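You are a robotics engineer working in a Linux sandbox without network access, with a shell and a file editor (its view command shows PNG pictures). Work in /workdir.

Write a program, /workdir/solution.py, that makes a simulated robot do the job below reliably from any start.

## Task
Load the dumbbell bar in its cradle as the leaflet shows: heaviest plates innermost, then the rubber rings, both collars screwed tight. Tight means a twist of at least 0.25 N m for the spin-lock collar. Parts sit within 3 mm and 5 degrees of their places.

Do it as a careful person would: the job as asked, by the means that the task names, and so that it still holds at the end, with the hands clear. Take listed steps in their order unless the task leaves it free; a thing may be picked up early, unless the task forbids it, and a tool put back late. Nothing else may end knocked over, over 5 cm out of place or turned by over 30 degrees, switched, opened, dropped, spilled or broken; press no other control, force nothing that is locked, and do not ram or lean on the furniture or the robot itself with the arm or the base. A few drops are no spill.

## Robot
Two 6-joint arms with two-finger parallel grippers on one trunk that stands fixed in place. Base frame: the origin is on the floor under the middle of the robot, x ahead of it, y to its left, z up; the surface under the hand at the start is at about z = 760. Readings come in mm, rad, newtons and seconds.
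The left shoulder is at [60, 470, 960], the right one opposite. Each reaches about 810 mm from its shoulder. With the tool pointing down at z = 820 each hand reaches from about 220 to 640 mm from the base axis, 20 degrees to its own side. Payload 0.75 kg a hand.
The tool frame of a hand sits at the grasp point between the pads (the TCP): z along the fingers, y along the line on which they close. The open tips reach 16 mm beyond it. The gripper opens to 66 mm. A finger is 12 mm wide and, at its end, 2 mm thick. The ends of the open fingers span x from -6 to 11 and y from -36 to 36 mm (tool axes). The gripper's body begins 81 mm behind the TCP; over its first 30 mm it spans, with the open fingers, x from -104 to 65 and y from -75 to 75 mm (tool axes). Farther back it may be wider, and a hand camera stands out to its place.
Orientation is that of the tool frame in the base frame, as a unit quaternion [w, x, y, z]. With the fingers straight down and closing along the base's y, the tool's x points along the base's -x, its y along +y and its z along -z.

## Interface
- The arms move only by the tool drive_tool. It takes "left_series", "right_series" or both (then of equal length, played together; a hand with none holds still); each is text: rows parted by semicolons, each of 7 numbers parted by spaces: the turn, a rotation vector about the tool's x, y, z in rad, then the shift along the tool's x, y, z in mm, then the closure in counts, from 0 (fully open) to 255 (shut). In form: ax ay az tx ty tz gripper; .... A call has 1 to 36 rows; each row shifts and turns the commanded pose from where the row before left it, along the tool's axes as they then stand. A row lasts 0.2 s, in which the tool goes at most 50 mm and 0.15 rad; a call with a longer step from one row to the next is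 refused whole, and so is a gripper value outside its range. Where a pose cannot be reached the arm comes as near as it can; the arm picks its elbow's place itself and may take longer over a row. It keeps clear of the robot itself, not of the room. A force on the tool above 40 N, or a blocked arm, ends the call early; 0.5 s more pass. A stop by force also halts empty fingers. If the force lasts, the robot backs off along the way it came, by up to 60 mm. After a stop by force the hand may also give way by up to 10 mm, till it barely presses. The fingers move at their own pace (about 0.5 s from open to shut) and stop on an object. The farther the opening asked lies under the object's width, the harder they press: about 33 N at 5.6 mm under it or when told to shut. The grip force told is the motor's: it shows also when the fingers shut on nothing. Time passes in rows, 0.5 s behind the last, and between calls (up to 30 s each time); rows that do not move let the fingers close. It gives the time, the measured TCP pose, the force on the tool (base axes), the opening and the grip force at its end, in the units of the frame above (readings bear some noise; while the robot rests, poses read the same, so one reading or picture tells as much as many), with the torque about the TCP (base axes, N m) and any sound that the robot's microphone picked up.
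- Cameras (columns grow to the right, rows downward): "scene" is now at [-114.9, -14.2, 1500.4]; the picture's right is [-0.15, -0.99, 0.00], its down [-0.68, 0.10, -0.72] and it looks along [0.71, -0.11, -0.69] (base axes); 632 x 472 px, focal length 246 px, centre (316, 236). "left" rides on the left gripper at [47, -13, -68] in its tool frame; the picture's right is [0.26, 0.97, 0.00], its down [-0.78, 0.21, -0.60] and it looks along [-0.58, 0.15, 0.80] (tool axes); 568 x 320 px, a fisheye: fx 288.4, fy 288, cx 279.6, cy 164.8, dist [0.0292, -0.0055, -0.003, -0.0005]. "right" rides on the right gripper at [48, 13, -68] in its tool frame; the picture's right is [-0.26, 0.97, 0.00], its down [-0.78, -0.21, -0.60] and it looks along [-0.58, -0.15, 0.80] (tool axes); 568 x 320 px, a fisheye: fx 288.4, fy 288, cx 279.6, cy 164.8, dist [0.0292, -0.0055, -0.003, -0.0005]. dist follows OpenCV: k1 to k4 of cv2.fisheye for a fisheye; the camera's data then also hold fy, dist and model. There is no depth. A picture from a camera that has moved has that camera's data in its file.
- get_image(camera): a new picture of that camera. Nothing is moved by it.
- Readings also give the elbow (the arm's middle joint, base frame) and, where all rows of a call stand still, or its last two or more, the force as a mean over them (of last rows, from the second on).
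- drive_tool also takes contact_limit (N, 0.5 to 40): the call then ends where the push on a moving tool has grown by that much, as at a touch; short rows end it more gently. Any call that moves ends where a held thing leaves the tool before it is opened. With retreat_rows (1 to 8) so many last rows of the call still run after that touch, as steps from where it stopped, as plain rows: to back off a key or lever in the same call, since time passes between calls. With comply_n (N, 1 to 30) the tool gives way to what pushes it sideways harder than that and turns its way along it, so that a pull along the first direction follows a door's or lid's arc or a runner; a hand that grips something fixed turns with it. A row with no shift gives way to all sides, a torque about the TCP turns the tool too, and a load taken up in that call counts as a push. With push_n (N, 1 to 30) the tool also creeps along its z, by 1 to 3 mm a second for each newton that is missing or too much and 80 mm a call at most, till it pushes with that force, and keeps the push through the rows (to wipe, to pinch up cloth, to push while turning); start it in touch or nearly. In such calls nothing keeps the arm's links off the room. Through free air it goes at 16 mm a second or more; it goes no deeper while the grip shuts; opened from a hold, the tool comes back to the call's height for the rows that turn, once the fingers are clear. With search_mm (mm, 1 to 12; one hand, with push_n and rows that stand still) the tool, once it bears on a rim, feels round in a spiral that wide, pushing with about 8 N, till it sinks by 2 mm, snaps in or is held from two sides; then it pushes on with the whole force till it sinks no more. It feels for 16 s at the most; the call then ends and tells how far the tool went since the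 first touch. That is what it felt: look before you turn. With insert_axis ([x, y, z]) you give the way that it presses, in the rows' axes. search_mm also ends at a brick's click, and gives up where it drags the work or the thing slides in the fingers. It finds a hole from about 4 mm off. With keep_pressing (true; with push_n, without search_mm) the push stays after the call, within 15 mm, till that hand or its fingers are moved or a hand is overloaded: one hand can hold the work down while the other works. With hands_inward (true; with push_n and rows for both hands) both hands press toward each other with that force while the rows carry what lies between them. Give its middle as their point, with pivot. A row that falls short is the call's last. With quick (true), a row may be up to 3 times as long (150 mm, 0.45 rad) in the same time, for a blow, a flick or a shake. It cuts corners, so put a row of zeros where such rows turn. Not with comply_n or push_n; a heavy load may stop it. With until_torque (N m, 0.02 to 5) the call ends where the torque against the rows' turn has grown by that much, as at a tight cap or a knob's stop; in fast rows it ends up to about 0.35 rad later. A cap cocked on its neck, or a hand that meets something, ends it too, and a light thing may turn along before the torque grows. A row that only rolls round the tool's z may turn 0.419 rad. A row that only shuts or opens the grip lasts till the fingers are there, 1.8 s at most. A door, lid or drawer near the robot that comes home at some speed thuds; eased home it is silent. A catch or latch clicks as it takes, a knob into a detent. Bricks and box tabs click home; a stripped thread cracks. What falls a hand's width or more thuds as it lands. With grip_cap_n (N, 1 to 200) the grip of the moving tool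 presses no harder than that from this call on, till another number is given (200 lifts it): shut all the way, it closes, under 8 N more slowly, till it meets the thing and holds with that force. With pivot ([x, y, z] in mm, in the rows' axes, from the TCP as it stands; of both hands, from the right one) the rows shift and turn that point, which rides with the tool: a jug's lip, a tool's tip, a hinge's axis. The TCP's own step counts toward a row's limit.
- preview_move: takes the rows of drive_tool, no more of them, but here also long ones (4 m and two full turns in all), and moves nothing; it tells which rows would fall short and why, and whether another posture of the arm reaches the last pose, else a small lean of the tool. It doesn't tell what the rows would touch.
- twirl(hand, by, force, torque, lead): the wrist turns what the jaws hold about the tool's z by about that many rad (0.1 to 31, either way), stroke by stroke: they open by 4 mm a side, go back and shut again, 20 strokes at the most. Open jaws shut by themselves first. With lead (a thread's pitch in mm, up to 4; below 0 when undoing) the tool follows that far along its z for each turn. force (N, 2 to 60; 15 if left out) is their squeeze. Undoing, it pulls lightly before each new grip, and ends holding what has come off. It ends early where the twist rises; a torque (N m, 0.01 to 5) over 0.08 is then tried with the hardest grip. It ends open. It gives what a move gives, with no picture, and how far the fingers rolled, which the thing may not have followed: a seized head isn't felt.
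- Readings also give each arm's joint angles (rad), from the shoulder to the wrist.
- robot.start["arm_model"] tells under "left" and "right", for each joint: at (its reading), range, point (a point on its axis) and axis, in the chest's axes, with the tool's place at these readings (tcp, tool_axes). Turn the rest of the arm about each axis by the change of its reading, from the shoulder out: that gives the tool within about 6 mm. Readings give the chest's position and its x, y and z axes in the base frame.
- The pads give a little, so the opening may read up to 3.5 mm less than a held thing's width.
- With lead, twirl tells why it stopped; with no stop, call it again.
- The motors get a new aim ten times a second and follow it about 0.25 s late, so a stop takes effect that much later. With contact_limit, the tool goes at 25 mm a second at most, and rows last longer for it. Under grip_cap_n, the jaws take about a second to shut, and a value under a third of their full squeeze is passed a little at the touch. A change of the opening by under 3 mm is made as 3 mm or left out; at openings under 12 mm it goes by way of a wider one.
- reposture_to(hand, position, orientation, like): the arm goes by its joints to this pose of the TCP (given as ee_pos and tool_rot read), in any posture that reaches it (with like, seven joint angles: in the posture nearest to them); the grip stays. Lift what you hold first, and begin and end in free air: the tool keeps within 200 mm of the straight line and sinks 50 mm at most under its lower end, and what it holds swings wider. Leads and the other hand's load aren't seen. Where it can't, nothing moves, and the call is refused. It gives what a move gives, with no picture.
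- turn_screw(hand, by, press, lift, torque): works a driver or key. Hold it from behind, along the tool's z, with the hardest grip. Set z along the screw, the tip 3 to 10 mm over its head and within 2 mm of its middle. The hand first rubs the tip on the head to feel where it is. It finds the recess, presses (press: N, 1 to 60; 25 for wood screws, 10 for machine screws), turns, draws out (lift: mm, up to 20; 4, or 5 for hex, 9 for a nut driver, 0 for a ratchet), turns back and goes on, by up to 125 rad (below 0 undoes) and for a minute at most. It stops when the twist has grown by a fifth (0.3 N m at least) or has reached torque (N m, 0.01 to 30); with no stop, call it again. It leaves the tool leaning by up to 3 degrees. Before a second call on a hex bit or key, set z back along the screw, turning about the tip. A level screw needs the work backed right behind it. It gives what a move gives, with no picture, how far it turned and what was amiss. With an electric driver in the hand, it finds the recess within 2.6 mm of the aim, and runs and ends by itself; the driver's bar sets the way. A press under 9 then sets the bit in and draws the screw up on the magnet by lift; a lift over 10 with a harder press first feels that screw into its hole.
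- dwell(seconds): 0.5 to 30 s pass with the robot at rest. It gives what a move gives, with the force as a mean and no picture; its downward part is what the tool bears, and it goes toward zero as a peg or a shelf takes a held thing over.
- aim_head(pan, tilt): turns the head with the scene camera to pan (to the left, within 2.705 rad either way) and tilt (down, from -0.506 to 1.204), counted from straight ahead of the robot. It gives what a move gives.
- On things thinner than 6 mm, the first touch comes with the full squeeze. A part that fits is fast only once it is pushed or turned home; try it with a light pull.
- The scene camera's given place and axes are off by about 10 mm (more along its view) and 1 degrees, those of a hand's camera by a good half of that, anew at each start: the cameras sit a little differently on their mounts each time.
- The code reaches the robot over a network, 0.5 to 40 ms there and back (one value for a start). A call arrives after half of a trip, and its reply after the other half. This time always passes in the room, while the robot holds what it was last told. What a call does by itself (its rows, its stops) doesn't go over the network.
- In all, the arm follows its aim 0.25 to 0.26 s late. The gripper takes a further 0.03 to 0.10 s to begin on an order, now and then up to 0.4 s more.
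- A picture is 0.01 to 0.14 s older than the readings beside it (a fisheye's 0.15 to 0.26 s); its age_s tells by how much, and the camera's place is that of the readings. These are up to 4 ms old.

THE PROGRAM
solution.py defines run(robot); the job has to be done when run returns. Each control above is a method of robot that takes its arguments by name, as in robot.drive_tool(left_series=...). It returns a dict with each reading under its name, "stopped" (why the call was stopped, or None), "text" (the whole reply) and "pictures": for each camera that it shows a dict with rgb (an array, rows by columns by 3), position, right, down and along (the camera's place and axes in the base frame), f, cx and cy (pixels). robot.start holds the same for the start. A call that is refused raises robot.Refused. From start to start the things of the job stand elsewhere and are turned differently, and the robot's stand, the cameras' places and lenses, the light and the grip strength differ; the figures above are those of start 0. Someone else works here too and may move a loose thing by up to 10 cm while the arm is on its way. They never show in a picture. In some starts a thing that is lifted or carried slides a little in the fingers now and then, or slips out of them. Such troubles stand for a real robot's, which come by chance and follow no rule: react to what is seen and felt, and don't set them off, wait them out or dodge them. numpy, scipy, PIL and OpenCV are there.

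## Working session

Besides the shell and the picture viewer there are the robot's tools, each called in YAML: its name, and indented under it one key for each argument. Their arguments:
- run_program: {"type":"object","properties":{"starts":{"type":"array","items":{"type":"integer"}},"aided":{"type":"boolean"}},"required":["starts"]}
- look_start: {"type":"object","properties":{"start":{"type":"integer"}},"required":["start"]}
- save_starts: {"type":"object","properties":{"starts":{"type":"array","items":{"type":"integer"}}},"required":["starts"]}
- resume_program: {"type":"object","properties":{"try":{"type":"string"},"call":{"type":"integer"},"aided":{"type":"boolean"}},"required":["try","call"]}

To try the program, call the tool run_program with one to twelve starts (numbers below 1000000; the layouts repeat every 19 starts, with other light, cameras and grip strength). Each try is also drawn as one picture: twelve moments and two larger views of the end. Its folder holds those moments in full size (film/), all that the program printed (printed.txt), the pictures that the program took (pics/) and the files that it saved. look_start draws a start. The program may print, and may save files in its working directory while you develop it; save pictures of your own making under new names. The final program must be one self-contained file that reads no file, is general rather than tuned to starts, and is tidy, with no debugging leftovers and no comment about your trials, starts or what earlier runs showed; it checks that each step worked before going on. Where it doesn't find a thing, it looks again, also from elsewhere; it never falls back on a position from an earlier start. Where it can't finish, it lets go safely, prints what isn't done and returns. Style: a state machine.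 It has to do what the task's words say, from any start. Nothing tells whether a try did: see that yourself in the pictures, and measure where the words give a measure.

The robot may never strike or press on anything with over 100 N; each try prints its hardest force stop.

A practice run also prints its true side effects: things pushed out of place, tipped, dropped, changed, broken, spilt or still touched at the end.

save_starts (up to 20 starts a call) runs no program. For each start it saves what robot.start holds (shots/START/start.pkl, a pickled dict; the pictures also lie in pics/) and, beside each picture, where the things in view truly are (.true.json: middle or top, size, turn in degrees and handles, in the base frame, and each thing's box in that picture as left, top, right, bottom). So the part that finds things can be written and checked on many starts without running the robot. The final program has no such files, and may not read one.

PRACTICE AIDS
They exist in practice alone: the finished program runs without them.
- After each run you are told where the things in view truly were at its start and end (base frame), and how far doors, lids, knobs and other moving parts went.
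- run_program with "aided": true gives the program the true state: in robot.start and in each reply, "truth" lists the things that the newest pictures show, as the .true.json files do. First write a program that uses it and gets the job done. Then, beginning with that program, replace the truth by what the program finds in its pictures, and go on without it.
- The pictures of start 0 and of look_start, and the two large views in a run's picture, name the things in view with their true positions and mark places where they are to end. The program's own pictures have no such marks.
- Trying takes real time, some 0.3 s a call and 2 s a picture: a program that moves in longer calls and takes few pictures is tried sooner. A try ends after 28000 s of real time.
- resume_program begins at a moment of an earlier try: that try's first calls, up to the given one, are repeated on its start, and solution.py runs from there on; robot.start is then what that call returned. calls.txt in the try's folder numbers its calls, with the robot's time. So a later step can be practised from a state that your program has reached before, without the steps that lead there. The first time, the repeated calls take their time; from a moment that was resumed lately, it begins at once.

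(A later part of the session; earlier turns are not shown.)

```bash
cd /workdir/dev; cat p0_head.py p1_motion.py
```

```text
"""Load a spin-lock dumbbell bar: plates by weight, rubber rings, then both collars screwed tight.

Lengths are in mm, angles in rad unless a name says degrees, forces in N.
"""
from dataclasses import dataclass, field

import cv2
import numpy as np
from scipy.spatial.transform import Rotation

UP = np.array([0.0, 0.0, 1.0])
ORIGIN = np.zeros(3)


class Trouble(Exception):
    """A step did not work out."""


# ---------------------------------------------------------------- geometry

def norm(v):
    return float(np.linalg.norm(v))


def unit(v):
    return np.asarray(v, float) / norm(v)


def across(v, axis):
    """The part of v that is square to a unit axis."""
    return v - axis * (v @ axis)


def rotation(vector):
    return cv2.Rodrigues(np.asarray(vector, float))[0]


def rotation_vector(matrix):
    return Rotation.from_matrix(matrix).as_rotvec()


def turn_onto(a, b):
    """The smallest rotation that takes direction a onto direction b."""
    axis = np.cross(a, b)
    return rotation(axis * np.arctan2(norm(axis), a @ b) / max(norm(axis), 1e-12))


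def side_grip(axis, pitch_degrees):
    """Tool axes with the jaws closing along `axis` and the fingers pitched forward from straight down."""
    pitch = np.radians(pitch_degrees)
    ahead = unit(np.cross(axis, UP))
    z = ahead * np.sin(pitch) + np.cross(axis, ahead) * np.cos(pitch)
    return np.column_stack([np.cross(axis, z), axis, z])


def fork_grip(outward, lean_degrees):
    """Tool axes with the jaws closing across the bar, leaning in from its end, camera outermost."""
    lean = np.radians(lean_degrees)
    up = unit(across(UP, outward))
    z = -outward * np.sin(lean) - up * np.cos(lean)
    x = outward * np.cos(lean) - up * np.sin(lean)
    return np.column_stack([x, np.cross(z, x), z])


# ---------------------------------------------------------------- arms

class Chain:
    """Kinematics of one arm, from the model that the robot gives."""

    def __init__(self, model, chest):
        self.live = [i for i, axis in enumerate(model["axis"]) if norm(axis) > 0.5]
        self.zero = np.array(model["at"])[self.live]
        self.range = np.array(model["range"])[self.live]
        self.points = np.array(model["point"])[self.live] + chest
        self.axes = np.array([unit(model["axis"][i]) for i in self.live])
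        self.tcp = np.array(model["tcp"]) + chest
        self.tool = Rotation.from_matrix(np.array(model["tool_axes"]).T).as_matrix()

    def forward(self, q, spot=ORIGIN):
        """Place of a point that rides with the tool, the tool's axes, and the Jacobian there."""
        turn, shift, axes, points = np.eye(3), ORIGIN, [], []
        for axis, point, angle in zip(self.axes, self.points, q - self.zero):
            axes.append(turn @ axis)
            points.append(turn @ point + shift)
            turn = turn @ rotation(axis * angle)
            shift = points[-1] - turn @ point
        tool = turn @ self.tool
        place = turn @ self.tcp + shift + tool @ spot
        axes = np.array(axes)
        return place, tool, np.vstack([np.cross(axes, place - np.array(points)).T, axes.T])

    def inverse(self, place, tool, q, spot=ORIGIN, shoulder=None):
        """Joints near q for that pose, or None. With the shoulder held, the tool's axes give way."""
        q = np.array(q, float)
        weights = np.repeat([1.0, 200.0 if shoulder is None else 20.0], 3) / 200
        if shoulder is not None:
            q[1] = shoulder
        for _ in range(60):
            at, axes, jacobian = self.forward(q, spot)
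            error = np.r_[place - at, rotation_vector(tool @ axes.T)] * weights
            jacobian = jacobian * weights[:, None]
            if shoulder is not None:
                jacobian[:, 1] = 0
            step = np.linalg.solve(jacobian.T @ jacobian + 1e-5 * np.eye(6), jacobian.T @ error)
            if np.abs(step).max() < 2e-5:
                break
            q = np.clip(q + step * min(1, 0.3 / np.abs(step).max()), *self.range.T)
        return q if norm(error if shoulder is None else error[:3]) < 0.005 else None


class Arm:
    """One arm. Its joints are soft and stick, so each is aimed past its goal by what it will lag."""

    STIFFNESS = np.array([60.0, 200.0, 230.0, 50.0, 100.0, 30.0])    # N m / rad
    FRICTION = np.array([2.0, 13.0, 8.0, 3.0, 3.0, 2.0]) / 1000      # lag that friction causes
    LIFT_LIMIT = 4.0                                                 # N m of load that the shoulder can raise

    def __init__(self, cell, name):
        self.cell, self.name = cell, name
        self.chain = Chain(cell.reply["arm_model"][name], np.array(cell.reply["chest position"]))
        self.aim = self.q
        self.bias, self.friction, self.way = np.zeros(6), self.FRICTION.copy(), np.zeros(6)
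        self.spread = np.array([np.diag([0.01, 0.3 * lag]) ** 2 for lag in self.FRICTION])
        self.closure = 0
        self.weight, self.spot = 0.0, ORIGIN

    def reading(self, key):
        return self.cell.reply[f"{self.name}_{key}"]

    @property
    def q(self):
        """Joint angles, refined by the more finely given place of the tool."""
        q = np.array(self.reading("joint angles"))[self.chain.live]
        place, _, jacobian = self.chain.forward(q)
        linear = jacobian[:3]
        return q + linear.T @ np.linalg.solve(linear @ linear.T + 4e3 * np.eye(3), self.reading("ee_pos") - place)

    @property
    def width(self):
        return self.reading("grip_width")

    def pose(self, spot=ORIGIN):
        return self.chain.forward(self.q, spot)[:2]

    def flex(self, q, force, spot):
        """How far the aim has to lead the joints for the tool to exert that force."""
        return self.chain.forward(q, spot)[2][:3].T @ force / 1000 / self.STIFFNESS

    def lead(self, q, way):
        return self.bias + self.flex(q, self.weight * UP, self.spot) + self.friction * way

    def send(self, aims, rest=1, **options):
        """Play a list of joint aims as rows."""
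        rows, (place, tool, _) = [], self.chain.forward(self.aim)
        for aim in aims:
            end, end_tool, _ = self.chain.forward(aim)
            count = int(max(norm(end - place) / 40, np.abs(aim - self.aim).max() / 0.2,
                            norm(rotation_vector(tool.T @ end_tool)) / 0.13)) + 1
            for q in np.linspace(self.aim, aim, count + 1)[1:]:
                end, end_tool, _ = self.chain.forward(q)
                rows.append(np.r_[rotation_vector(tool.T @ end_tool), tool.T @ (end - place)])
                place, tool = end, end_tool
            self.aim = aim
        rows += [np.zeros(6)] * rest
        lines = [" ".join(f"{v:.6f}" for v in row) + f" {self.closure}" for row in rows]
        for first in range(0, len(lines), 36):
            series = {f"{self.name}_series": "; ".join(lines[first:first + 36])}
            reply = self.cell.call("drive_tool", **series, **options)
            if reply["stopped"] or "commanded pose is now" in reply["text"] or "out of reach" in reply["text"]:
                self.aim, self.way = self.q, np.zeros(6)
                raise Trouble(f"the {self.name} arm was stopped: {reply['stopped'] or 'out of reach'}")

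    def solve(self, place, tool, q, spot=ORIGIN):
        """Joints for a pose, without asking the shoulder to raise more than it can."""
        goal = self.chain.inverse(place, tool, q, spot)
        reach = norm((place - self.chain.points[0])[:2])
        if goal is not None and goal[1] < q[1] and self.weight * reach / 1000 > self.LIFT_LIMIT:
            goal = self.chain.inverse(place, tool, q, spot, shoulder=q[1])
        if goal is None:
            raise Trouble(f"the {self.name} arm cannot reach {np.round(place)}")
        return goal

    def follow(self, path):
        """Move through joint goals in free air, and learn the joints' lag from where they come to rest."""
        start = last = self.q
        aims = []
        for q in path:
            self.way = np.where(np.abs(q - last) > 7e-4, np.sign(q - last), self.way)
            aims.append(q + self.lead(q, self.way))
            last = q
        self.send(aims)
        now = self.q
        surprise = self.aim - now - self.lead(now, self.way)
        for joint in np.flatnonzero((np.abs(now - start) > 1e-3) | (np.abs(last - start) > 1e-3)):
            spread, blend = self.spread[joint], np.array([1.0, self.way[joint]])
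            spread += np.diag([2e-3 + 0.01 * min(np.abs(last - start).max(), 0.6), 6e-4]) ** 2
            gain = spread @ blend / (blend @ spread @ blend + 2.5e-3 ** 2)
            spread -= np.outer(gain, blend @ spread)
            self.bias[joint] += gain[0] * surprise[joint]
            self.friction[joint] = max(self.friction[joint] + gain[1] * surprise[joint], 1e-3)

    def move(self, place, tool=None, spot=ORIGIN, pace=30.0, within=None):
        """Take a point that rides with the tool straight to a place; `within` asks for that accuracy."""
        q = self.q
        start, axes, _ = self.chain.forward(q, spot)
        tool = axes if tool is None else tool
        twist = rotation_vector(tool @ axes.T)
        count = int(max(norm(place - start) / pace, norm(twist) / 0.11)) + 1
        path = []
        for share in np.linspace(0, 1, count + 1)[1:]:
            q = self.solve(start + share * (place - start), rotation(share * twist) @ axes, q, spot)
            path.append(q)
        self.follow(path)
        for _ in range(4 if within else 0):
            if norm(self.pose(spot)[0] - place) < within:
                break
            self.follow([self.solve(place, tool, self.q, spot)])

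    def shift(self, step, **options):
        self.move(self.pose()[0] + step, **options)

    def press(self, place, tool, spot, force):
        """Aim at a pose that lies at or near a touch, and add a force there."""
        q = self.solve(place, tool, self.q, spot)
        onward = np.linalg.lstsq(self.chain.forward(q, spot)[2], np.r_[unit(force), ORIGIN], rcond=None)[0]
        self.way = np.clip((q - self.q + 2 * onward) / 1.5e-3, -1, 1)
        self.send([q + self.lead(q, self.way) + self.flex(q, force, spot)], rest=0)

    def relax(self):
        """Aim where the arm is, so that it presses on nothing."""
        q = self.q
        self.way = np.zeros(6)
        self.send([q + self.lead(q, self.way)])

    def jaws(self, opening, wait=True):
        self.closure = int(np.clip(round((66 - opening) / 0.259), 0, 255))
        if wait:
            self.send([], rest=4)

    def anchor(self):
        """Make the robot's commanded pose and the aim kept here the same."""
        self.aim = self.q
        place, tool, _ = self.chain.forward(self.aim)
        self.cell.call("reposture_to", hand=self.name, position=place.tolist(),
                       orientation=np.roll(Rotation.from_matrix(tool).as_quat(), 1).tolist())
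```

```bash
cd /workdir/dev; cat p2_things.py t3_truth.py p4_job.py zz_dev.py
```

```text
# ---------------------------------------------------------------- the things of the job

BAR_HALF = 148.0          # from the bar's middle to either tip
BAR_RADIUS = 12.5
FLANGE = 75.0             # from the bar's middle to the face that the first plate rests on
THREAD_START = 140.0      # where a collar's middle stops sliding and has to be turned
THREAD_PITCH = 5.0


@dataclass(frozen=True)
class Kind:
    name: str
    radius: float
    thickness: float
    mass: float           # kg
    spot: tuple           # where its middle sits in the tool frame when it is held
    home: float           # its middle's distance from the bar's middle when loaded
    short: float          # how far from home the fingers have to let go of it


RED = Kind("1 kg plate", 64.0, 10.0, 1.0, (18, 0, 40), 80.0, 2.0)
BLUE = Kind("0.75 kg plate", 56.5, 10.0, 0.75, (16, 0, 35), 90.0, 27.0)
YELLOW = Kind("0.5 kg plate", 46.5, 10.0, 0.5, (10, 0, 33), 100.0, 24.0)
GREEN = Kind("0.25 kg plate", 34.0, 10.0, 0.25, (4, 0, 33), 110.0, 20.0)
RING = Kind("rubber ring", 24.5, 5.0, 0.01, (3, 0, 32), 117.5, 16.0)
COLLAR = Kind("collar", 27.5, 20.0, 0.15, (-3.5, 0, 3.5), 130.0, 8.0)
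ORDER = (RED, BLUE, YELLOW, GREEN, RING, COLLAR)


@dataclass
class Part:
    """A loose part as last seen; its normal points away from the bar's middle."""
    kind: Kind
    centre: np.ndarray
    normal: np.ndarray


@dataclass
class End:
    """One end of the bar with the arm that serves it; tip and axis are as that arm's camera sees them."""
    arm: Arm
    side: int
    outward: np.ndarray = None
    tip: np.ndarray = None
    axis: np.ndarray = None
    waiting: dict = field(default_factory=dict)     # kind -> Part still in the holder
    loaded: dict = field(default_factory=dict)      # kind -> its middle's distance from the bar's middle

    def point(self, distance):
        """The point on the bar's axis at that distance from its middle."""
        return self.tip + self.outward * (distance - BAR_HALF)

    def distance(self, point):
        return BAR_HALF + (point - self.tip) @ self.outward


class Cell:
    """The robot, with its newest readings."""

    def __init__(self, robot):
        self.robot, self.reply = robot, robot.start

    def call(self, control, **arguments):
        try:
            self.reply = getattr(self.robot, control)(**arguments)
        except self.robot.Refused as refusal:
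            raise Trouble(f"{control} was refused: {refusal}") from refusal
        return self.reply

    def picture(self, camera):
        return self.robot.get_image(camera=camera)["pictures"][camera]


class Eyes:
    """Aided stand-in."""
    def __init__(self, cell):
        self.cell = cell; self.known = {'bar': [t for t in cell.reply['truth'] if t['name'] == 'dumbbell bar'][0]} if any(t['name'] == 'dumbbell bar' for t in cell.reply['truth']) else {}
    def snap(self, cam, tag):
        self.cell.robot.tag = tag
        self.cell.picture(cam)
        self.T = self.cell.robot.truth
    def things(self, kind):
        name = {RING: 'rubber ring', COLLAR: 'spin-lock collar'}.get(kind, 'change plate')
        return [t for t in self.T if t['name'] == name and abs(t['size'][0] - 2 * kind.radius) < 2]
    def nearest(self, kind, p):
        c = self.things(kind)
        if not c: raise Trouble('not seen ' + kind.name)
        t = min(c, key=lambda t: norm(t['centre'] - p))
        if norm(t['centre'] - p) > 130: raise Trouble('not seen ' + kind.name)
        return np.array(t['centre'])
    def bar(self):
        b = [t for t in self.T if t['name'] == 'dumbbell bar']
        if b: self.known['bar'] = b[0]
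        b = self.known['bar']; a = np.radians(b['yaw']); u = np.array([np.cos(a), np.sin(a), 0]); u *= np.sign(u[1])
        return np.array(b['centre']), u
    def survey(self, ends):
        self.snap('scene', 'survey')
        if 'bar' not in self.known:
            c = np.mean([t['centre'] for t in self.T if t['name'] == 'plate holder'], 0); self.known['bar'] = dict(centre=[c[0] + 170, c[1], 850], yaw=-90)
        B, u = self.bar()
        for e in ends:
            e.outward = e.axis = e.side * u; e.tip = B + e.outward * BAR_HALF
            for k in ORDER:
                for t in self.things(k):
                    if (t['centre'] - B) @ e.outward > 0 and k not in e.loaded: e.waiting[k] = Part(k, np.array(t['centre']), e.outward)
            a, b = e.waiting.get(BLUE), e.waiting.get(YELLOW)
            if a and b:
                for p in e.waiting.values(): p.normal = unit((b.centre - a.centre) * [1, 1, 0])
    def part(self, end, part, tag):
        self.snap(end.arm.name, f'{tag} {part.kind.name}'); part.centre = self.nearest(part.kind, part.centre)
    def held(self, end, part, tag, bar=True):
        self.snap(end.arm.name, f'{tag} {part.kind.name}')
        p, R = end.arm.pose(); c = self.nearest(part.kind, p)
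        if bar: self.update(end)
        return R.T @ (c - p), R.T @ (end.outward if part.kind is COLLAR else R[:, 1] * end.side)
    def update(self, end):
        B, u = self.bar(); end.outward = end.axis = end.side * u; end.tip = B + end.outward * BAR_HALF
    def stack(self, end, tag):
        self.snap(end.arm.name, tag); self.update(end)
        for k in end.loaded:
            try: end.loaded[k] = end.distance(self.nearest(k, end.point(end.loaded[k])))
            except Trouble: pass
        log('   stack', end.arm.name, {k.name: round(v, 1) for k, v in end.loaded.items()})


# ---------------------------------------------------------------- the job

FINGERTIPS = np.array([0.0, 0.0, 15.0])
STROKE = np.pi / 3        # one lobe of the collar


class Job:
    """The state machine. Each state is a method that returns the name of the next one."""

    def __init__(self, robot):
        self.cell = Cell(robot)
        self.eyes = Eyes(self.cell)
        self.ends = [End(Arm(self.cell, "left"), 1), End(Arm(self.cell, "right"), -1)]
        self.steps = [(end, kind) for kind in ORDER for end in self.ends]
        self.end = self.kind = self.part = None
        self.state = "wake"

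    def run(self):
        while self.state:
            self.state = getattr(self, self.state)()

    @property
    def arm(self):
        return self.end.arm

    # -- shared moves

    def pitch_for(self, places, axis, spot):
        """The fingers' pitch nearest to 35 degrees at which the arm reaches these places with a bent wrist."""
        for pitch in sorted(range(5, 55, 5), key=lambda degrees: abs(degrees - 36)):
            tool = side_grip(axis, pitch)
            joints = [self.arm.chain.inverse(place, tool, self.arm.chain.zero, spot) for place in places]
            if all(q is not None and q[4] > 0.5 and abs(q[3]) < 1.3 for q in joints):
                return tool
        raise Trouble(f"the {self.arm.name} arm cannot reach {np.round(places[-1])}")

    def park(self, end):
        arm = end.arm
        arm.move(np.array([300.0, end.side * 400.0, 1060.0]), side_grip(np.array([0.0, 1.0, 0.0]), 0), pace=38)

    def slide(self, spot, tool, origin, length, force, most, stop=np.inf):
        """Push inward along the bar till `length` is covered or `most` newtons move nothing; gives the way covered.

        The steps shorten towards `stop`, where something hard is expected.
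        """
        arm, inward, step = self.arm, -self.end.outward, 3.0
        covered = (arm.pose(spot)[0] - origin) @ inward
        for _ in range(50):
            if covered > length - 1.0 or force > most:
                break
            step = min(step, length - covered, max(stop - covered - 2.0, 1.0))
            arm.press(origin + inward * (covered + step), tool, spot, inward * max(force, 0.01))
            before, covered = covered, (arm.pose(spot)[0] - origin) @ inward
            log(f'      slide f={force} step={step:.1f} cov={covered:.1f}/{length:.1f} off={across(arm.pose(spot)[0] - origin, inward)}', brief(self))
            gain = covered - before
            if gain < max(1.0, 0.5 * step):
                force += max(1.0, 0.35 * force)
            elif gain > step + 2.0:
                force = max(force - 1.0, 0.0)
            step = float(np.clip(gain * 1.5, 0.5, 7.0))
        return covered

    def feel_in(self, tool, origin, touch):
        """Rub the held part round on the bar's tip till it sinks on; gives the line on which it did, or None."""
        arm, inward = self.arm, -self.end.outward
        ahead = np.cross(inward, UP)
        covered = (arm.pose(arm.spot)[0] - origin) @ inward
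        arm.press(origin + inward * (touch + 1.0), tool, arm.spot, inward * 0.01)
        for i in range(22):
            radius, angle = 1.05 * np.sqrt(max(i - 1, 0)), 2.4 * i
            line = origin + radius * (ahead * np.cos(angle) + UP * np.sin(angle))
            covered = (arm.pose(arm.spot)[0] - origin) @ inward
            arm.press(line + inward * (covered + 1.5), tool, arm.spot, inward * (1.5 if i < 2 else 3.0))
            at = arm.pose(arm.spot)[0] - origin
            log(f'      feel {i} cov={at @ inward:.1f} want={line - origin} off={across(at, inward)}', brief(self))
            if at @ inward > touch + 5.5:
                return origin + across(at, inward)
        return None

    # -- states

    def wake(self):
        for end in self.ends:
            end.arm.anchor()
            self.park(end)
        self.cell.call("aim_head", pan=0.0, tilt=0.9)
        for end in self.ends:
            for opening in (15, 40, 66):
                end.arm.jaws(opening); self.eyes.snap(end.arm.name, f'jaws {opening}')
        return "survey"

    def survey(self):
        self.eyes.survey(self.ends)
        return "choose"

    def choose(self):
        if not self.steps:
            self.turns = list(self.ends)
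            return "take_collar"
        self.end, self.kind = self.steps[0]
        self.part = self.end.waiting[self.kind]
        return "find"

    def find(self):
        arm, part = self.arm, self.part
        arm.jaws(66, wait=False)
        if self.kind is COLLAR:
            tool = fork_grip(part.normal, 20)
            arm.move(part.centre + [0, 0, 130] + part.normal * 70, tool, pace=38)
        else:
            tool = side_grip(part.normal * self.end.side, 5)
            arm.move(part.centre + tool[:, 0] * 75 + UP * (self.kind.radius + 70) - part.normal * 35, tool, pace=38)
        self.eyes.part(self.end, part, 'find')
        return "grasp"

    def grasp(self):
        arm, part, kind = self.arm, self.part, self.kind
        spot = np.array(kind.spot, float)
        if kind is COLLAR:
            tool = fork_grip(part.normal, 30)
        else:
            tool = self.pitch_for([part.centre], part.normal * self.end.side, spot)
            arm.jaws(kind.thickness + 28, wait=False)
        clear = kind.radius + 25 - (0 if kind is COLLAR else spot[2] - 16)
        arm.move(part.centre + UP * (clear - 12) - tool[:, 2] * 12, tool, spot)
        self.eyes.part(self.end, part, 'above')
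        arm.move(part.centre + UP * 8, tool, spot, pace=12)
        self.eyes.part(self.end, part, 'around')
        arm.move(part.centre, tool, spot, pace=8, within=1.2)
        arm.jaws(0)
        log('   closed', arm.width, arm.reading('gripper_force'), brief(self))
        if abs(arm.width - (50 if kind is COLLAR else kind.thickness)) > 4:
            raise Trouble('empty grip')
        return "lift"

    def lift(self):
        arm, kind = self.arm, self.kind
        arm.weight, arm.spot = kind.mass * 9.81, np.array(kind.spot, float)
        arm.shift(UP * 30, pace=8)
        log('   lifted', arm.width, brief(self))
        arm.shift(UP * 70, pace=20)
        log('   lifted', arm.width, brief(self))
        arm.spot, self.normal = self.eyes.held(self.end, self.part, 'lifted', bar=False)
        del self.end.waiting[kind]
        return "carry"

    def carry(self):
        arm, end, kind = self.arm, self.end, self.kind
        goal = end.point(BAR_HALF + kind.thickness / 2 + 28)
        if kind is COLLAR:
            tool = fork_grip(end.axis, 30)
        else:
            tool = self.pitch_for([goal, end.point(BAR_HALF - 25)], end.axis * end.side, arm.spot)
        at = arm.pose(arm.spot)[0]
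        if end.distance(at) < end.distance(goal):
            arm.move(at + end.outward * (end.distance(goal) - end.distance(at)), None, arm.spot, pace=25)
        arm.move(goal + UP * (at - goal)[2], tool, arm.spot, pace=25)
        arm.move(goal + UP * 3, tool, arm.spot, pace=18)
        return "aim"

    def aim(self):
        arm, end, kind = self.arm, self.end, self.kind
        for gap in (14.0, 4.0):
            arm.spot, self.normal = self.eyes.held(end, self.part, 'aim')
            at, tool = arm.pose(arm.spot)
            tool = turn_onto(tool @ self.normal, end.axis) @ tool
            along = (at - end.tip) @ end.axis
            self.origin = at - across(at - end.tip, end.axis) + end.outward * (gap + kind.thickness / 2 - along)
            arm.move(self.origin, tool, arm.spot, pace=8, within=1.0 if gap < 5 else None)
            log('   aimed', gap, arm.pose(arm.spot)[0] - self.origin, np.degrees(rotation_vector(arm.pose()[1] @ tool.T)), 'spot', arm.spot, 'fr', arm.friction * 1000, 'bias', arm.bias * 1000)
        self.eyes.held(end, self.part, 'aimed')
        self.tool = tool
        return "thread"

    def thread(self):
        arm, end, kind = self.arm, self.end, self.kind
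        start = BAR_HALF + kind.thickness / 2 + 4.0
        length = start - kind.home - kind.short
        while arm.chain.inverse(self.origin - end.outward * (length + 10), self.tool, arm.q, arm.spot) is None:
            length -= 3
        line = self.feel_in(self.tool, self.origin, 4.0)
        if line is None:
            raise Trouble('not entered')
        covered = self.slide(arm.spot, self.tool, line, length, 1.0, 6.0, stop=length + 2)
        end.loaded[kind] = start - covered
        return "release"

    def release(self):
        arm, end, kind = self.arm, self.end, self.kind
        self.eyes.snap(arm.name, f'threaded {kind.name}')
        arm.weight = 0.0
        arm.relax()
        arm.jaws(66 if kind is COLLAR else kind.thickness + 8)
        log('   released', brief(self))
        arm.shift(-arm.pose()[1][:, 2] * (kind.radius + 25), pace=15)
        log('   withdrawn', brief(self))
        self.eyes.stack(end, f'released {kind.name}')
        arm.shift(UP * 40 + end.outward * 50)
        return "step_done" if kind is COLLAR or end.loaded[kind] < kind.home + 1.5 else "push"

    def push(self):
        arm, end, kind = self.arm, self.end, self.kind
        arm.jaws(min(50, 1.6 * kind.radius), wait=False)
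        tool = fork_grip(end.axis, 45)
        arm.move(end.point(BAR_HALF + 45) + UP * 70, tool, FINGERTIPS)
        arm.move(end.point(BAR_HALF + 25) + UP * 15, tool, FINGERTIPS, pace=20)
        self.eyes.stack(end, f'fork {kind.name}')
        face = end.loaded[kind] + kind.thickness / 2
        origin = end.point(face + 7) + UP * 4
        arm.move(origin, tool, FINGERTIPS, pace=10, within=2)
        way = end.loaded[kind] - kind.home + 5
        weight = sum(k.mass * 9.81 for k, d in end.loaded.items() if d > k.home + 1.5)
        self.slide(FINGERTIPS, tool, origin, way + 6, 1.5, 4 + 0.4 * weight, stop=way)
        self.eyes.stack(end, f'pushed {kind.name}')
        arm.move(end.point(BAR_HALF + 25) + UP * 15, tool, FINGERTIPS, pace=15)
        self.eyes.stack(end, f'check {kind.name}')
        arm.shift(UP * 100 + end.outward * 20)
        return "step_done"

    def step_done(self):
        self.steps.pop(0)
        self.park(self.end)
        if self.end.side < 0: self.eyes.snap('scene', 'parked')
        return "choose"

    def take_collar(self):
        if not self.turns:
            return "tighten"
        self.end = end = self.turns[0]
        arm = self.arm
        self.kind = COLLAR
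        arm.jaws(66, wait=False)
        arm.move(end.point(BAR_HALF + 60) + UP * 100, fork_grip(end.axis, 45))
        arm.move(end.point(BAR_HALF + 60) + UP * 30, fork_grip(end.axis, 75), pace=15, within=2)
        self.eyes.stack(end, 'end0')
        arm.move(end.point(BAR_HALF + 40) + UP * 3, fork_grip(end.axis, 90), pace=10, within=1)
        log('   end-on', arm.reading('ft_force'), arm.q)
        self.eyes.stack(end, 'end1')
        arm.move(end.point(end.loaded[COLLAR] + 11), fork_grip(end.axis, 90), pace=8, within=0.8)
        log('   end-on', arm.reading('ft_force'), arm.q)
        self.eyes.stack(end, 'end2')
        return "screw"

    def screw(self):
        arm, end = self.arm, self.end
        first = 0.0 if end.side < 0 else -STROKE
        for stroke in range(16):
            place = end.point(end.loaded[COLLAR] + 11)
            level = fork_grip(end.axis, 90)
            arm.move(place, level @ rotation([0, 0, first]), within=1.0)
            arm.jaws(0)
            w0 = arm.width
            q = arm.q
            sense = np.sign(arm.chain.forward(q)[2][3:, 5] @ -end.axis)
            push = arm.flex(q, -end.outward * 3.0, ORIGIN)
            way = np.zeros(6); way[5] = sense
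            try:
                arm.send([q + arm.lead(q, way) + push + way * STROKE], until_torque=0.5)
            except Trouble as t:
                log('   ', t, self.cell.reply['text'].split('\n')[-3:])
            now = arm.q
            log(f'   stroke {stroke} w={w0},{arm.width} turned={np.degrees(now[5] - q[5]):.1f} e6={(arm.aim - now)[5] * 1000:.1f} M={arm.reading("moment")} F={arm.reading("ft_force")} p={arm.pose()[0] - place}', brief(self))
            arm.relax()
            arm.jaws(66)
            if stroke % 3 == 0: self.eyes.stack(end, f'stroke {stroke}')
            else:
                self.eyes.T = self.cell.robot.truth
                end.loaded[COLLAR] = end.distance(self.eyes.nearest(COLLAR, place))
        self.turns.pop(0)
        return "take_collar"

    def tighten(self):
        return None


def run(robot):
    Job(robot).run()

# ================================================================ dev only
import pickle, io, time, traceback
np.set_printoptions(precision=1, suppress=True, linewidth=220)
_OUT = open('out.txt', 'w')
def log(*a):
    _OUT.write(' '.join(str(x) for x in a) + '\n'); _OUT.flush()
class Tap:
    def __init__(s, robot, n=0):
        s.r = robot; s.start = robot.start; s.Refused = robot.Refused; s.n = n; s.log = []; s.tag = ''
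        s.truth = robot.start.get('truth'); s.last = robot.start
    def __getattr__(s, name):
        f = getattr(s.r, name)
        def g(**k):
            s.n += 1
            rep = f(**k)
            if 'truth' in rep: s.truth = rep['truth']
            if 'left_ee_pos' in rep: s.last = rep
            e = {a: b for a, b in rep.items() if a != 'pictures'}
            if name == 'get_image':
                e['pic'] = {a: b for a, b in rep['pictures'][k['camera']].items() if a != 'rgb'}; e['read'] = {a: b for a, b in s.last.items() if a not in ('pictures', 'truth', 'text')}
            s.log.append(dict(n=s.n, name=name, args=k, tag=s.tag, rep=e)); s.tag = ''
            if rep.get('stopped'): log('!! stopped', s.n, rep['stopped'])
            return rep
        return g
def brief(job):
    T = job.cell.robot.truth
    if not T or job.end is None or job.end.tip is None: return ''
    k = job.kind; name = {RING: 'rubber ring', COLLAR: 'spin-lock collar'}.get(k, 'change plate'); p = job.arm.pose()[0]
    c = [t for t in T if t['name'] == name and abs(t['size'][0] - 2 * k.radius) < 2]
    out = ''
    if c:
        t = min(c, key=lambda t: norm(t['centre'] - p)); out += f"| part {[int(v) for v in t['centre']]} y{t['yaw']:.0f} t{t['tilt']}"
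    for nm in ('dumbbell bar', 'loading cradle', 'plate holder'):
        c = [t for t in T if t['name'] == nm]
        if c:
            t = min(c, key=lambda t: norm(t['centre'] - p)); out += f" {nm.split()[1]} {[int(v) for v in t['centre']]} y{t['yaw']:.0f} t{t['tilt']}"
    return out
class _P(pickle.Pickler):
    def persistent_id(s, o):
        if isinstance(o, type) and globals().get(o.__name__) is o: return ('cls', o.__name__)
        if isinstance(o, Tap): return ('tap',)
        if isinstance(o, Kind): return ('kind', ORDER.index(o))
def _dump(o):
    b = io.BytesIO(); _P(b).dump(o); return b.getvalue()
def _load(b, tap):
    class U(pickle.Unpickler):
        def persistent_load(s, i): return globals()[i[1]] if i[0] == 'cls' else tap if i[0] == 'tap' else ORDER[i[1]]
    return U(io.BytesIO(b)).load()
RESUME = None
def run(robot):
    tap = Tap(robot); snaps = {}; t0 = time.time()
    if RESUME:
        tap.n = RESUME[1]
        job = _load(pickle.load(open(f'/workdir/runs/{RESUME[0]}/snaps.pkl', 'rb'))[RESUME[1]], tap)
        if 'left_ee_pos' in robot.start: job.cell.reply = robot.start
        tap.last = job.cell.reply
        if len(RESUME) > 2: job.state = RESUME[2]
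    else: job = Job(tap)
    try:
        while job.state:
            job.cell.reply = {k: v for k, v in job.cell.reply.items() if k != 'pictures'}
            snaps.setdefault(tap.n, _dump(job))
            log(f'== call {tap.n} t={job.cell.reply["time_s"]:.0f} real={time.time() - t0:.0f} {job.state}', job.end and job.end.arm.name, job.kind and job.kind.name)
            job.state = job.advance() if hasattr(job, 'advance') else getattr(job, job.state)()
    except Exception:
        log(traceback.format_exc()); print('EXC', traceback.format_exc().splitlines()[-1])
    finally:
        log(f'== end call {tap.n} real={time.time() - t0:.0f}')
        pickle.dump(tap.log, open('log.pkl', 'wb')); pickle.dump(snaps, open('snaps.pkl', 'wb'))
```

```bash
cd /workdir; grep -n "stroke\|end-on\|take_collar\|screw" runs/014_start2/out.txt | cut -c1-260 | head -70; echo; tail -12 runs/014_start13/out.txt | cut -c1-220; echo; tail -32 runs/014_start0/out.txt | cut -c1-220
```

```text
447:== call 660 t=671 real=1026 take_collar right collar
449:   end-on [-6.9, 0.3, 3.3] [ 0.1  1.   1.5  1.7  1.5 -2.5]
451:   end-on [7.6, -2.0, -5.4] [ 0.2  1.   1.5  1.7  1.4 -2.5]
453:== call 672 t=684 real=1038 screw left collar
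454:   stroke 0 w=48.6,48.1 turned=-59.8 e6=-8.5 M=[-0.07, 0.09, -0.05] F=[-3.1, 8.2, 1.2] p=[-4.1 -0.3  0.8] | part [524, 160, 850] y180 t90 bar [524, 20, 850] y-90 t0 cradle [525, 20, 812] y-90 t0 holder [350, 218, 797] y-86 t0
456:   stroke 1 w=49.1,49.0 turned=-59.4 e6=-17.4 M=[-0.16, 0.13, -0.02] F=[-11.8, 11.7, 6.2] p=[-5.1 -0.7  2.4] | part [524, 160, 850] y180 t90 bar [524, 20, 850] y-90 t0 cradle [525, 20, 812] y-90 t0 holder [350, 218, 797] y-86 t0
457:   stroke 2 w=49.0,48.8 turned=-59.0 e6=-19.0 M=[-0.02, 0.13, -0.21] F=[-6.3, 10.6, 2.4] p=[-4.4 -0.5  1.6] | part [525, 159, 850] y-1 t90 bar [524, 20, 850] y-90 t0 cradle [525, 20, 812] y-90 t0 holder [350, 218, 797] y-86 t0
458:   stroke 3 w=48.4,47.9 turned=-59.2 e6=-15.5 M=[-0.26, 0.09, 0.0] F=[-8.6, 8.8, 1.6] p=[-4.9 -0.8  0.5] | part [524, 159, 850] y0 t90 bar [524, 20, 850] y-90 t0 cradle [525, 20, 812] y-90 t0 holder [350, 218, 797] y-86 t0
460:   stroke 4 w=49.0,49.0 turned=-58.8 e6=-24.1 M=[-0.06, 0.18, -0.11] F=[-11.1, 11.3, 4.4] p=[-4.5 -1.4  2.4] | part [524, 159, 850] y0 t90 bar [524, 20, 850] y-90 t0 cradle [525, 20, 812] y-90 t0 holder [350, 218, 797] y-86 t0
461:   stroke 5 w=48.2,47.8 turned=-59.5 e6=-8.6 M=[-0.05, 0.09, -0.12] F=[-2.3, 7.4, -0.5] p=[-4.3 -1.1  0.2] | part [524, 158, 850] y168 t90 bar [524, 20, 850] y-90 t0 cradle [525, 20, 812] y-90 t0 holder [350, 218, 797] y-86 t0
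462:   stroke 6 w=49.0,49.0 turned=-59.1 e6=-20.1 M=[-0.27, 0.14, -0.15] F=[-11.5, 11.1, 5.0] p=[-4.9  0.   2.1] | part [524, 158, 850] y180 t90 bar [524, 20, 850] y-90 t0 cradle [525, 20, 812] y-90 t0 holder [350, 218, 797] y-86 t0
464:   stroke 7 w=48.2,48.1 turned=-59.0 e6=-19.9 M=[-0.09, 0.09, 0.18] F=[-3.6, 7.8, 0.0] p=[-4.4 -0.3  0.4] | part [524, 158, 850] y180 t90 bar [524, 20, 850] y-90 t0 cradle [525, 20, 812] y-90 t0 holder [350, 218, 797] y-86 t0
465:   stroke 8 w=49.0,49.0 turned=-59.4 e6=-13.9 M=[0.06, 0.17, -0.33] F=[-6.1, 11.6, 4.4] p=[-4.6 -0.   2. ] | part [524, 157, 850] y-1 t90 bar [524, 19, 850] y-90 t0 cradle [525, 20, 812] y-90 t0 holder [350, 218, 797] y-86 t0
466:   stroke 9 w=47.9,47.8 turned=-59.1 e6=-19.4 M=[-0.16, 0.12, -0.11] F=[-3.4, 7.1, -0.2] p=[-4.1 -1.8  0.2] | part [525, 157, 850] y0 t90 bar [524, 19, 850] y-90 t0 cradle [525, 20, 812] y-90 t0 holder [350, 218, 797] y-86 t0
468:   stroke 10 w=48.2,47.8 turned=-59.5 e6=-14.0 M=[-0.09, 0.09, -0.04] F=[-7.5, 7.5, 2.4] p=[-4.5 -0.6  0.3] | part [524, 157, 850] y0 t90 bar [524, 19, 850] y-90 t0 cradle [525, 20, 812] y-90 t0 holder [350, 218, 797] y-86 t0
469:   stroke 11 w=49.0,49.0 turned=-58.5 e6=-22.6 M=[-0.37, 0.13, -0.06] F=[-10.5, 10.4, 4.0] p=[-4.8 -0.6  1.9] | part [524, 156, 850] y180 t90 bar [524, 19, 850] y-90 t0 cradle [525, 20, 812] y-90 t0 holder [350, 218, 797] y-86 t0
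470:   stroke 12 w=49.0,49.0 turned=-58.9 e6=-23.6 M=[0.01, 0.18, -0.15] F=[-12.7, 11.5, 5.4] p=[-4.7 -0.4  2. ] | part [524, 156, 850] y180 t90 bar [524, 19, 850] y-90 t0 cradle [525, 20, 812] y-90 t0 holder [350, 218, 797] y-86 t0
472:   stroke 13 w=47.8,47.6 turned=-59.8 e6=-7.5 M=[-0.25, 0.11, -0.33] F=[-0.1, 6.6, 1.4] p=[-4.8 -0.5 -0. ] | part [524, 156, 850] y180 t90 bar [524, 19, 850] y-90 t0 cradle [525, 20, 812] y-90 t0 holder [350, 218, 797] y-86 t0
473:   stroke 14 w=49.0,49.0 turned=-59.0 e6=-22.1 M=[-0.2, 0.14, -0.17] F=[-7.5, 11.2, 5.4] p=[-4.8  0.1  2.2] | part [524, 155, 850] y-1 t90 bar [524, 19, 850] y-90 t0 cradle [525, 20, 812] y-90 t0 holder [350, 218, 797] y-86 t0
474:   stroke 15 w=48.2,47.8 turned=-59.6 e6=-8.9 M=[-0.03, 0.07, -0.03] F=[-4.8, 8.2, 1.5] p=[-4.5 -1.   0.3] | part [524, 155, 850] y0 t90 bar [524, 19, 850] y-90 t0 cradle [525, 20, 812] y-90 t0 holder [350, 218, 797] y-86 t0
476:== call 793 t=867 real=1266 take_collar left collar
478:   end-on [6.6, 2.1, -6.4] [ 0.2  1.   1.5  1.7  1.4 -2.4]
480:   end-on [-5.7, -1.3, 3.1] [ 0.3  1.   1.4  1.8  1.4 -2.4]
482:== call 803 t=879 real=1275 screw right collar
483:   stroke 0 w=50.2,50.0 turned=59.4 e6=14.7 M=[-0.05, -0.04, 0.14] F=[-1.5, -7.6, -0.5] p=[-3.2  1.7 -0.5] | part [525, -121, 850] y-180 t90 bar [525, 19, 850] y-90 t0 cradle [525, 20, 812] y-90 t0 holder [360, -180, 797] y-90 t0
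485:   stroke 1 w=49.0,49.0 turned=59.8 e6=11.2 M=[-0.13, -0.09, 0.16] F=[2.8, -3.2, 0.1] p=[-1.5  0.8  0.1] | part [525, -121, 850] y-180 t90 bar [524, 19, 850] y-90 t0 cradle [525, 20, 812] y-90 t0 holder [360, -180, 797] y-90 t0
486:   stroke 2 w=49.2,49.1 turned=60.0 e6=6.2 M=[-0.2, -0.07, -0.14] F=[0.7, -4.4, -0.4] p=[-2.6 -0.  -1.4] | part [525, -120, 850] y-179 t90 bar [525, 19, 850] y-90 t0 cradle [525, 20, 812] y-90 t0 holder [360, -180, 797] y-90 t0
487:   stroke 3 w=49.2,49.0 turned=59.4 e6=12.8 M=[-0.2, -0.06, -0.02] F=[0.3, -4.3, -0.1] p=[-1.9 -0.1 -0.9] | part [526, -120, 850] y0 t90 bar [525, 19, 850] y-90 t0 cradle [525, 20, 812] y-90 t0 holder [360, -180, 797] y-90 t0
489:   stroke 4 w=49.2,49.1 turned=59.9 e6=4.9 M=[-0.24, -0.04, -0.12] F=[-7.3, -6.2, 0.9] p=[-2.8  0.6 -0.9] | part [526, -120, 850] y0 t90 bar [525, 19, 850] y-90 t0 cradle [525, 20, 812] y-90 t0 holder [360, -180, 797] y-90 t0
490:   stroke 5 w=49.1,49.0 turned=59.7 e6=8.4 M=[-0.27, -0.07, -0.08] F=[-4.6, -5.7, 1.1] p=[-1.9 -0.1 -0.5] | part [526, -119, 850] y1 t90 bar [525, 19, 850] y-89 t0 cradle [525, 20, 812] y-90 t0 holder [360, -180, 797] y-90 t0
491:   stroke 6 w=49.3,49.2 turned=59.4 e6=9.9 M=[-0.1, -0.08, -0.06] F=[-3.5, -7.5, 2.9] p=[-3.2  0.2 -1.4] | part [526, -119, 850] y-179 t90 bar [525, 19, 850] y-89 t0 cradle [525, 20, 812] y-90 t0 holder [360, -180, 797] y-90 t0
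493:   stroke 7 w=49.2,49.1 turned=59.6 e6=10.7 M=[-0.32, -0.05, -0.02] F=[-1.2, -5.3, 0.0] p=[-4.6  1.5 -1.5] | part [527, -119, 850] y-179 t90 bar [525, 19, 850] y-89 t0 cradle [525, 20, 812] y-90 t0 holder [360, -180, 797] y-90 t0
494:   stroke 8 w=49.2,49.2 turned=59.5 e6=12.6 M=[-0.31, -0.12, 0.08] F=[1.4, -5.0, 0.4] p=[-4.5  0.6 -1.5] | part [527, -118, 850] y-179 t90 bar [525, 19, 850] y-89 t0 cradle [525, 20, 812] y-90 t0 holder [360, -180, 797] y-90 t0
495:   stroke 9 w=49.2,49.1 turned=59.8 e6=7.8 M=[-0.11, -0.03, -0.12] F=[-3.3, -5.6, 0.1] p=[-4.5  0.7 -1.4] | part [527, -118, 850] y1 t90 bar [525, 19, 850] y-89 t0 cradle [525, 20, 812] y-90 t0 holder [360, -180, 797] y-90 t0
497:   stroke 10 w=49.1,49.0 turned=59.5 e6=13.7 M=[-0.27, -0.06, -0.11] F=[1.0, -3.3, -1.0] p=[-4.1  1.5 -1.3] | part [527, -118, 850] y1 t90 bar [525, 19, 850] y-89 t0 cradle [525, 20, 812] y-90 t0 holder [360, -180, 797] y-90 t0
498:   stroke 11 w=49.2,49.1 turned=59.1 e6=15.9 M=[-0.26, -0.1, 0.1] F=[1.7, -5.4, 0.6] p=[-4.4 -0.  -1.7] | part [527, -117, 850] y1 t90 bar [525, 20, 850] y-89 t0 cradle [525, 20, 812] y-90 t0 holder [360, -180, 797] y-90 t0
499:   stroke 12 w=49.3,49.2 turned=59.6 e6=8.1 M=[-0.08, -0.05, -0.04] F=[-4.8, -8.6, 1.1] p=[-4.6  0.6 -1.9] | part [527, -117, 850] y-179 t90 bar [525, 20, 850] y-89 t0 cradle [525, 20, 812] y-90 t0 holder [360, -180, 797] y-90 t0
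501:   stroke 13 w=49.1,49.0 turned=59.4 e6=10.6 M=[-0.22, -0.06, -0.11] F=[-2.3, -3.4, 0.5] p=[-3.8  1.7 -1.1] | part [527, -117, 850] y-179 t90 bar [525, 20, 850] y-89 t0 cradle [525, 20, 812] y-90 t0 holder [360, -180, 797] y-90 t0
502:   stroke 14 w=49.2,49.1 turned=59.4 e6=11.1 M=[-0.25, -0.09, 0.0] F=[0.3, -4.6, 0.0] p=[-4.3  0.9 -1.3] | part [527, -116, 850] y-179 t90 bar [525, 20, 850] y-89 t0 cradle [525, 20, 812] y-90 t0 holder [360, -180, 797] y-90 t0
503:   stroke 15 w=49.3,49.1 turned=59.3 e6=15.0 M=[-0.24, -0.07, -0.03] F=[-0.9, -5.8, 0.6] p=[-4.3  0.3 -1.6] | part [527, -116, 850] y1 t90 bar [525, 20, 850] y-89 t0 cradle [525, 20, 812] y-90 t0 holder [360, -180, 797] y-90 t0
505:== call 920 t=1055 real=1489 take_collar right collar

    ~~~~~~~~^^^^^^^^^^^^^^^^^^^^^^^^^^^^^^^^^^^^^^^^^^^
  File "solution.py", line 213, in move
    self.follow(path)
    ~~~~~~~~~~~^^^^^^
  File "solution.py", line 191, in follow
    self.send(aims)
    ~~~~~~~~~^^^^^^
  File "solution.py", line 171, in send
    raise Trouble(f"the {self.name} arm was stopped: {reply['stopped'] or 'out of reach'}")
<run_path>.Trouble: the left arm was stopped: stopped in row 6 (left hand): the force on the tool passed its limit at 44 N (the readings are from after the stop); the commanded pose is now the measured one

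== end call 23 real=26

   withdrawn | part [524, -97, 849] y-6 t90 bar [524, 20, 850] y-90 t0 cradle [525, 20, 812] y-90 t0 holder [358, -180, 797] y-90 t0
   stack right {'1 kg plate': np.float64(80.0), '0.75 kg plate': np.float64(117.0)}
== call 226 t=227 real=322 push right 0.75 kg plate
   stack right {'1 kg plate': np.float64(80.0), '0.75 kg plate': np.float64(117.0)}
      slide f=1.5 step=3.0 cov=7.5/38.0 off=[-3.5  0.   0.5] | part [524, -97, 849] y-17 t90 bar [524, 20, 850] y-90 t0 cradle [525, 20, 812] y-90 t0 holder [358, -180, 797] y-90 t0
      slide f=0.5 step=7.0 cov=8.8/38.0 off=[ 2.1  0.  -0. ] | part [524, -96, 849] y-18 t90 bar [524, 20, 850] y-90 t0 cradle [525, 20, 812] y-90 t0 holder [358, -180, 797] y-90 t0
      slide f=1.5 step=1.9 cov=9.0/38.0 off=[ 2.9  0.  -0.3] | part [524, -95, 849] y-17 t90 bar [524, 20, 850] y-90 t0 cradle [525, 20, 812] y-90 t0 holder [358, -180, 797] y-90 t0
      slide f=2.5 step=0.5 cov=10.9/38.0 off=[-1.3  0.  -2.2] | part [524, -94, 849] y97 t90 bar [524, 20, 850] y-90 t0 cradle [525, 20, 812] y-90 t0 holder [358, -180, 797] y-90 t0
      slide f=2.5 step=2.9 cov=15.5/38.0 off=[-2.2  0.  -0.4] | part [524, -89, 849] y162 t90 bar [524, 20, 850] y-90 t0 cradle [525, 20, 812] y-90 t0 holder [358, -180, 797] y-90 t0
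      slide f=2.5 step=6.9 cov=23.1/38.0 off=[-0.6  0.   0.4] | part [524, -81, 849] y159 t90 bar [524, 20, 850] y-90 t0 cradle [525, 20, 812] y-90 t0 holder [358, -180, 797] y-90 t0
      slide f=2.5 step=6.9 cov=31.3/38.0 off=[-1.5  0.   0.5] | part [524, -73, 849] y161 t90 bar [524, 20, 850] y-90 t0 cradle [525, 20, 812] y-90 t0 holder [358, -180, 797] y-90 t0
      slide f=2.5 step=1.0 cov=33.1/38.0 off=[-1.7  0.   0.5] | part [524, -71, 849] y162 t90 bar [524, 20, 850] y-90 t0 cradle [525, 20, 812] y-90 t0 holder [358, -180, 797] y-90 t0
      slide f=2.5 step=1.0 cov=33.1/38.0 off=[-1.2  0.   0.2] | part [524, -71, 849] y167 t90 bar [524, 20, 850] y-90 t0 cradle [525, 20, 812] y-90 t0 holder [358, -180, 797] y-90 t0
!! stopped 240 stopped in row 1 (right hand): the force on the tool passed its limit at 40 N (the readings are from after the stop); the commanded pose is now the measured one
Traceback (most recent call last):
  File "solution.py", line 714, in run
    job.state = job.advance() if hasattr(job, 'advance') else getattr(job, job.state)()
                                                              ~~~~~~~~~~~~~~~~~~~~~~~^^
  File "solution.py", line 585, in push
    self.slide(FINGERTIPS, tool, origin, way + 6, 1.5, 4 + 0.4 * weight, stop=way)
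    ~~~~~~~~~~^^^^^^^^^^^^^^^^^^^^^^^^^^^^^^^^^^^^^^^^^^^^^^^^^^^^^^^^^^^^^^^^^^^^
  File "solution.py", line 424, in slide
    arm.press(origin + inward * (covered + step), tool, spot, inward * max(force, 0.01))
    ~~~~~~~~~^^^^^^^^^^^^^^^^^^^^^^^^^^^^^^^^^^^^^^^^^^^^^^^^^^^^^^^^^^^^^^^^^^^^^^^^^^^
  File "solution.py", line 227, in press
    self.send([q + self.lead(q, self.way) + self.flex(q, force, spot)], rest=0)
    ~~~~~~~~~^^^^^^^^^^^^^^^^^^^^^^^^^^^^^^^^^^^^^^^^^^^^^^^^^^^^^^^^^^^^^^^^^^
  File "solution.py", line 171, in send
    raise Trouble(f"the {self.name} arm was stopped: {reply['stopped'] or 'out of reach'}")
<run_path>.Trouble: the right arm was stopped: stopped in row 1 (right hand): the force on the tool passed its limit at 40 N (the readings are from after the stop); the commanded pose is now the measured one

== end call 240 real=342
```

```bash
cd /workdir/dev; cat data.py sheet.py tl.py lag.py; ls ../runs/014_start2 ../runs/014_start2/film; ls ../runs/014_start2/pics | wc -l; ls ../shots/0 ../shots/0/pics
```

```text
import glob,pickle,os,cv2
def rundir(r): return glob.glob(f'/workdir/runs/{r}*')[0]
def load(r): return pickle.load(open(rundir(r)+'/log.pkl','rb'))
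def pics(r):
    d=rundir(r); f=sorted((x for x in glob.glob(d+'/pics/*.png') if not os.path.basename(x).startswith('000_')),key=lambda x:int(os.path.basename(x).split('_')[0]))
    L=[e for e in load(r) if e['name']=='get_image']
    if len(f)!=len(L): print('count mismatch',len(f),len(L)); f=f[-len(L):] if len(f)>len(L) else f
    for e,x in zip(L,f): e['file']=x; e['cam']=e['args']['camera']; e['run']=r
    return L[:len(f)]
def picture(e):
    p=dict(e['rep']['pic']); p['rgb']=cv2.imread(e['file'])[:,:,::-1].copy(); return p
#!/usr/bin/env python3
"""sheet.py RUN regex cols scale [first last (call numbers)] -> view/a.png ; regex on 'cam tag'"""
import sys,cv2,numpy as np,re
sys.path.insert(0,'/workdir/dev')
from data import pics
run,rx,cols,sc=sys.argv[1],sys.argv[2],int(sys.argv[3]),float(sys.argv[4])
a,b=(int(sys.argv[5]),int(sys.argv[6])) if len(sys.argv)>5 else (0,1e9)
ims=[]
for r in run.split(','):
  for e in pics(r):
    if not(a<=e['n']<=b and re.search(rx,e['cam']+' '+e['tag'])): continue
    im=cv2.imread(e['file'])
    im=im[::-1,::-1].copy() if e['cam']!='scene' else im[60:380,32:600].copy()
    im=cv2.resize(im,None,fx=sc,fy=sc,interpolation=cv2.INTER_CUBIC if sc>1 else cv2.INTER_AREA)
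    cv2.putText(im,f"{r} {e['n']} {e['cam'][0]} {e['tag']}",(4,14),0,0.45,(0,255,255),1); ims.append(im)
print(len(ims))
while len(ims)%cols: ims.append(np.zeros_like(ims[0]))
cv2.imwrite('/workdir/view/a.png',np.vstack([np.hstack(ims[i:i+cols]) for i in range(0,len(ims),cols)]))
#!/usr/bin/env python3
"""tl.py RUN a b : truth of things near the bar, when changed"""
import sys,glob,pickle,numpy as np
L=pickle.load(open(glob.glob(f'/workdir/runs/{sys.argv[1]}*')[0]+'/log.pkl','rb')); last=None
for e in L:
    if not int(sys.argv[2])<=e['n']<=int(sys.argv[3]) or 'truth' not in e['rep']: continue
    T=e['rep']['truth']; b=[t for t in T if t['name']=='dumbbell bar']
    if not b: continue
    b=b[0]; s=f"bar {b['centre']} y{b['yaw']} t{b['tilt']} {b['foot_top_z']} "+' '.join(f"{int(t['size'][0])}:{t['centre'][1]-b['centre'][1]:.0f}/{t['tilt']}" for t in sorted(T,key=lambda t:t['centre'][1]) if t['name'] in('change plate','rubber ring','spin-lock collar') and abs(t['centre'][0]-b['centre'][0])<40)
    if s!=last: print(e['n'],e['name'][:5],s)
    last=s
import sys; sys.path.insert(0,'/workdir/dev')
from data import *
for f in('p0_head','p1_motion'): exec(open(f'/workdir/dev/{f}.py').read())
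np.set_printoptions(precision=1,suppress=True,linewidth=220)
run=sys.argv[1]; h=sys.argv[2]; a,b=int(sys.argv[3]),int(sys.argv[4])
st=int(rundir(run).split('start')[1])%19
s=pickle.load(open(f'/workdir/shots/{st}/start.pkl','rb'))
class C: reply=s
arm=Arm(C,h); last=arm.q; la=last
for e in load(run):
    r=e['rep']
    if e['name']=='reposture_to' and e['args']['hand']==h:
        p=np.array(e['args']['position']); R=Rotation.from_quat(np.roll(e['args']['orientation'],-1)).as_matrix()
    elif e['name']=='drive_tool' and h+'_series' in e['args']:
        for row in e['args'][h+'_series'].split(';'):
            v=np.array(row.split(),float); p=p+R@v[3:6]; R=R@rotation(v[:3])
    else: continue
    C.reply=r; q=arm.q; aim=arm.chain.inverse(p,R,q)
    if aim is None: continue
    if a<=e['n']<=b: print(e['n'],' '.join(f'{da:7.1f}{dq:7.1f} e{x:6.1f} |' for da,dq,x in zip(np.clip((aim-la)*1000,-999,999),np.clip((q-last)*1000,-999,999),(aim-q)*1000)))
    last=q; la=aim
../runs/014_start2:
calls.txt
film
film.png
log.pkl
out.txt
pics
printed.txt
snaps.pkl
solution.py

../runs/014_start2/film:
00_0s.png
01_46s.png
02_83s.png
03_137s.png
04_180s.png
05_277s.png
06_376s.png
07_540s.png
08_625s.png
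09_744s.png
10_871s.png
11_1055s.png
344
../shots/0:
pics
start.pkl

../shots/0/pics:
000_left.json
000_left.png
000_left.true.json
000_right.json
000_right.png
000_right.true.json
000_scene.json
000_scene.png
000_scene.true.json
```

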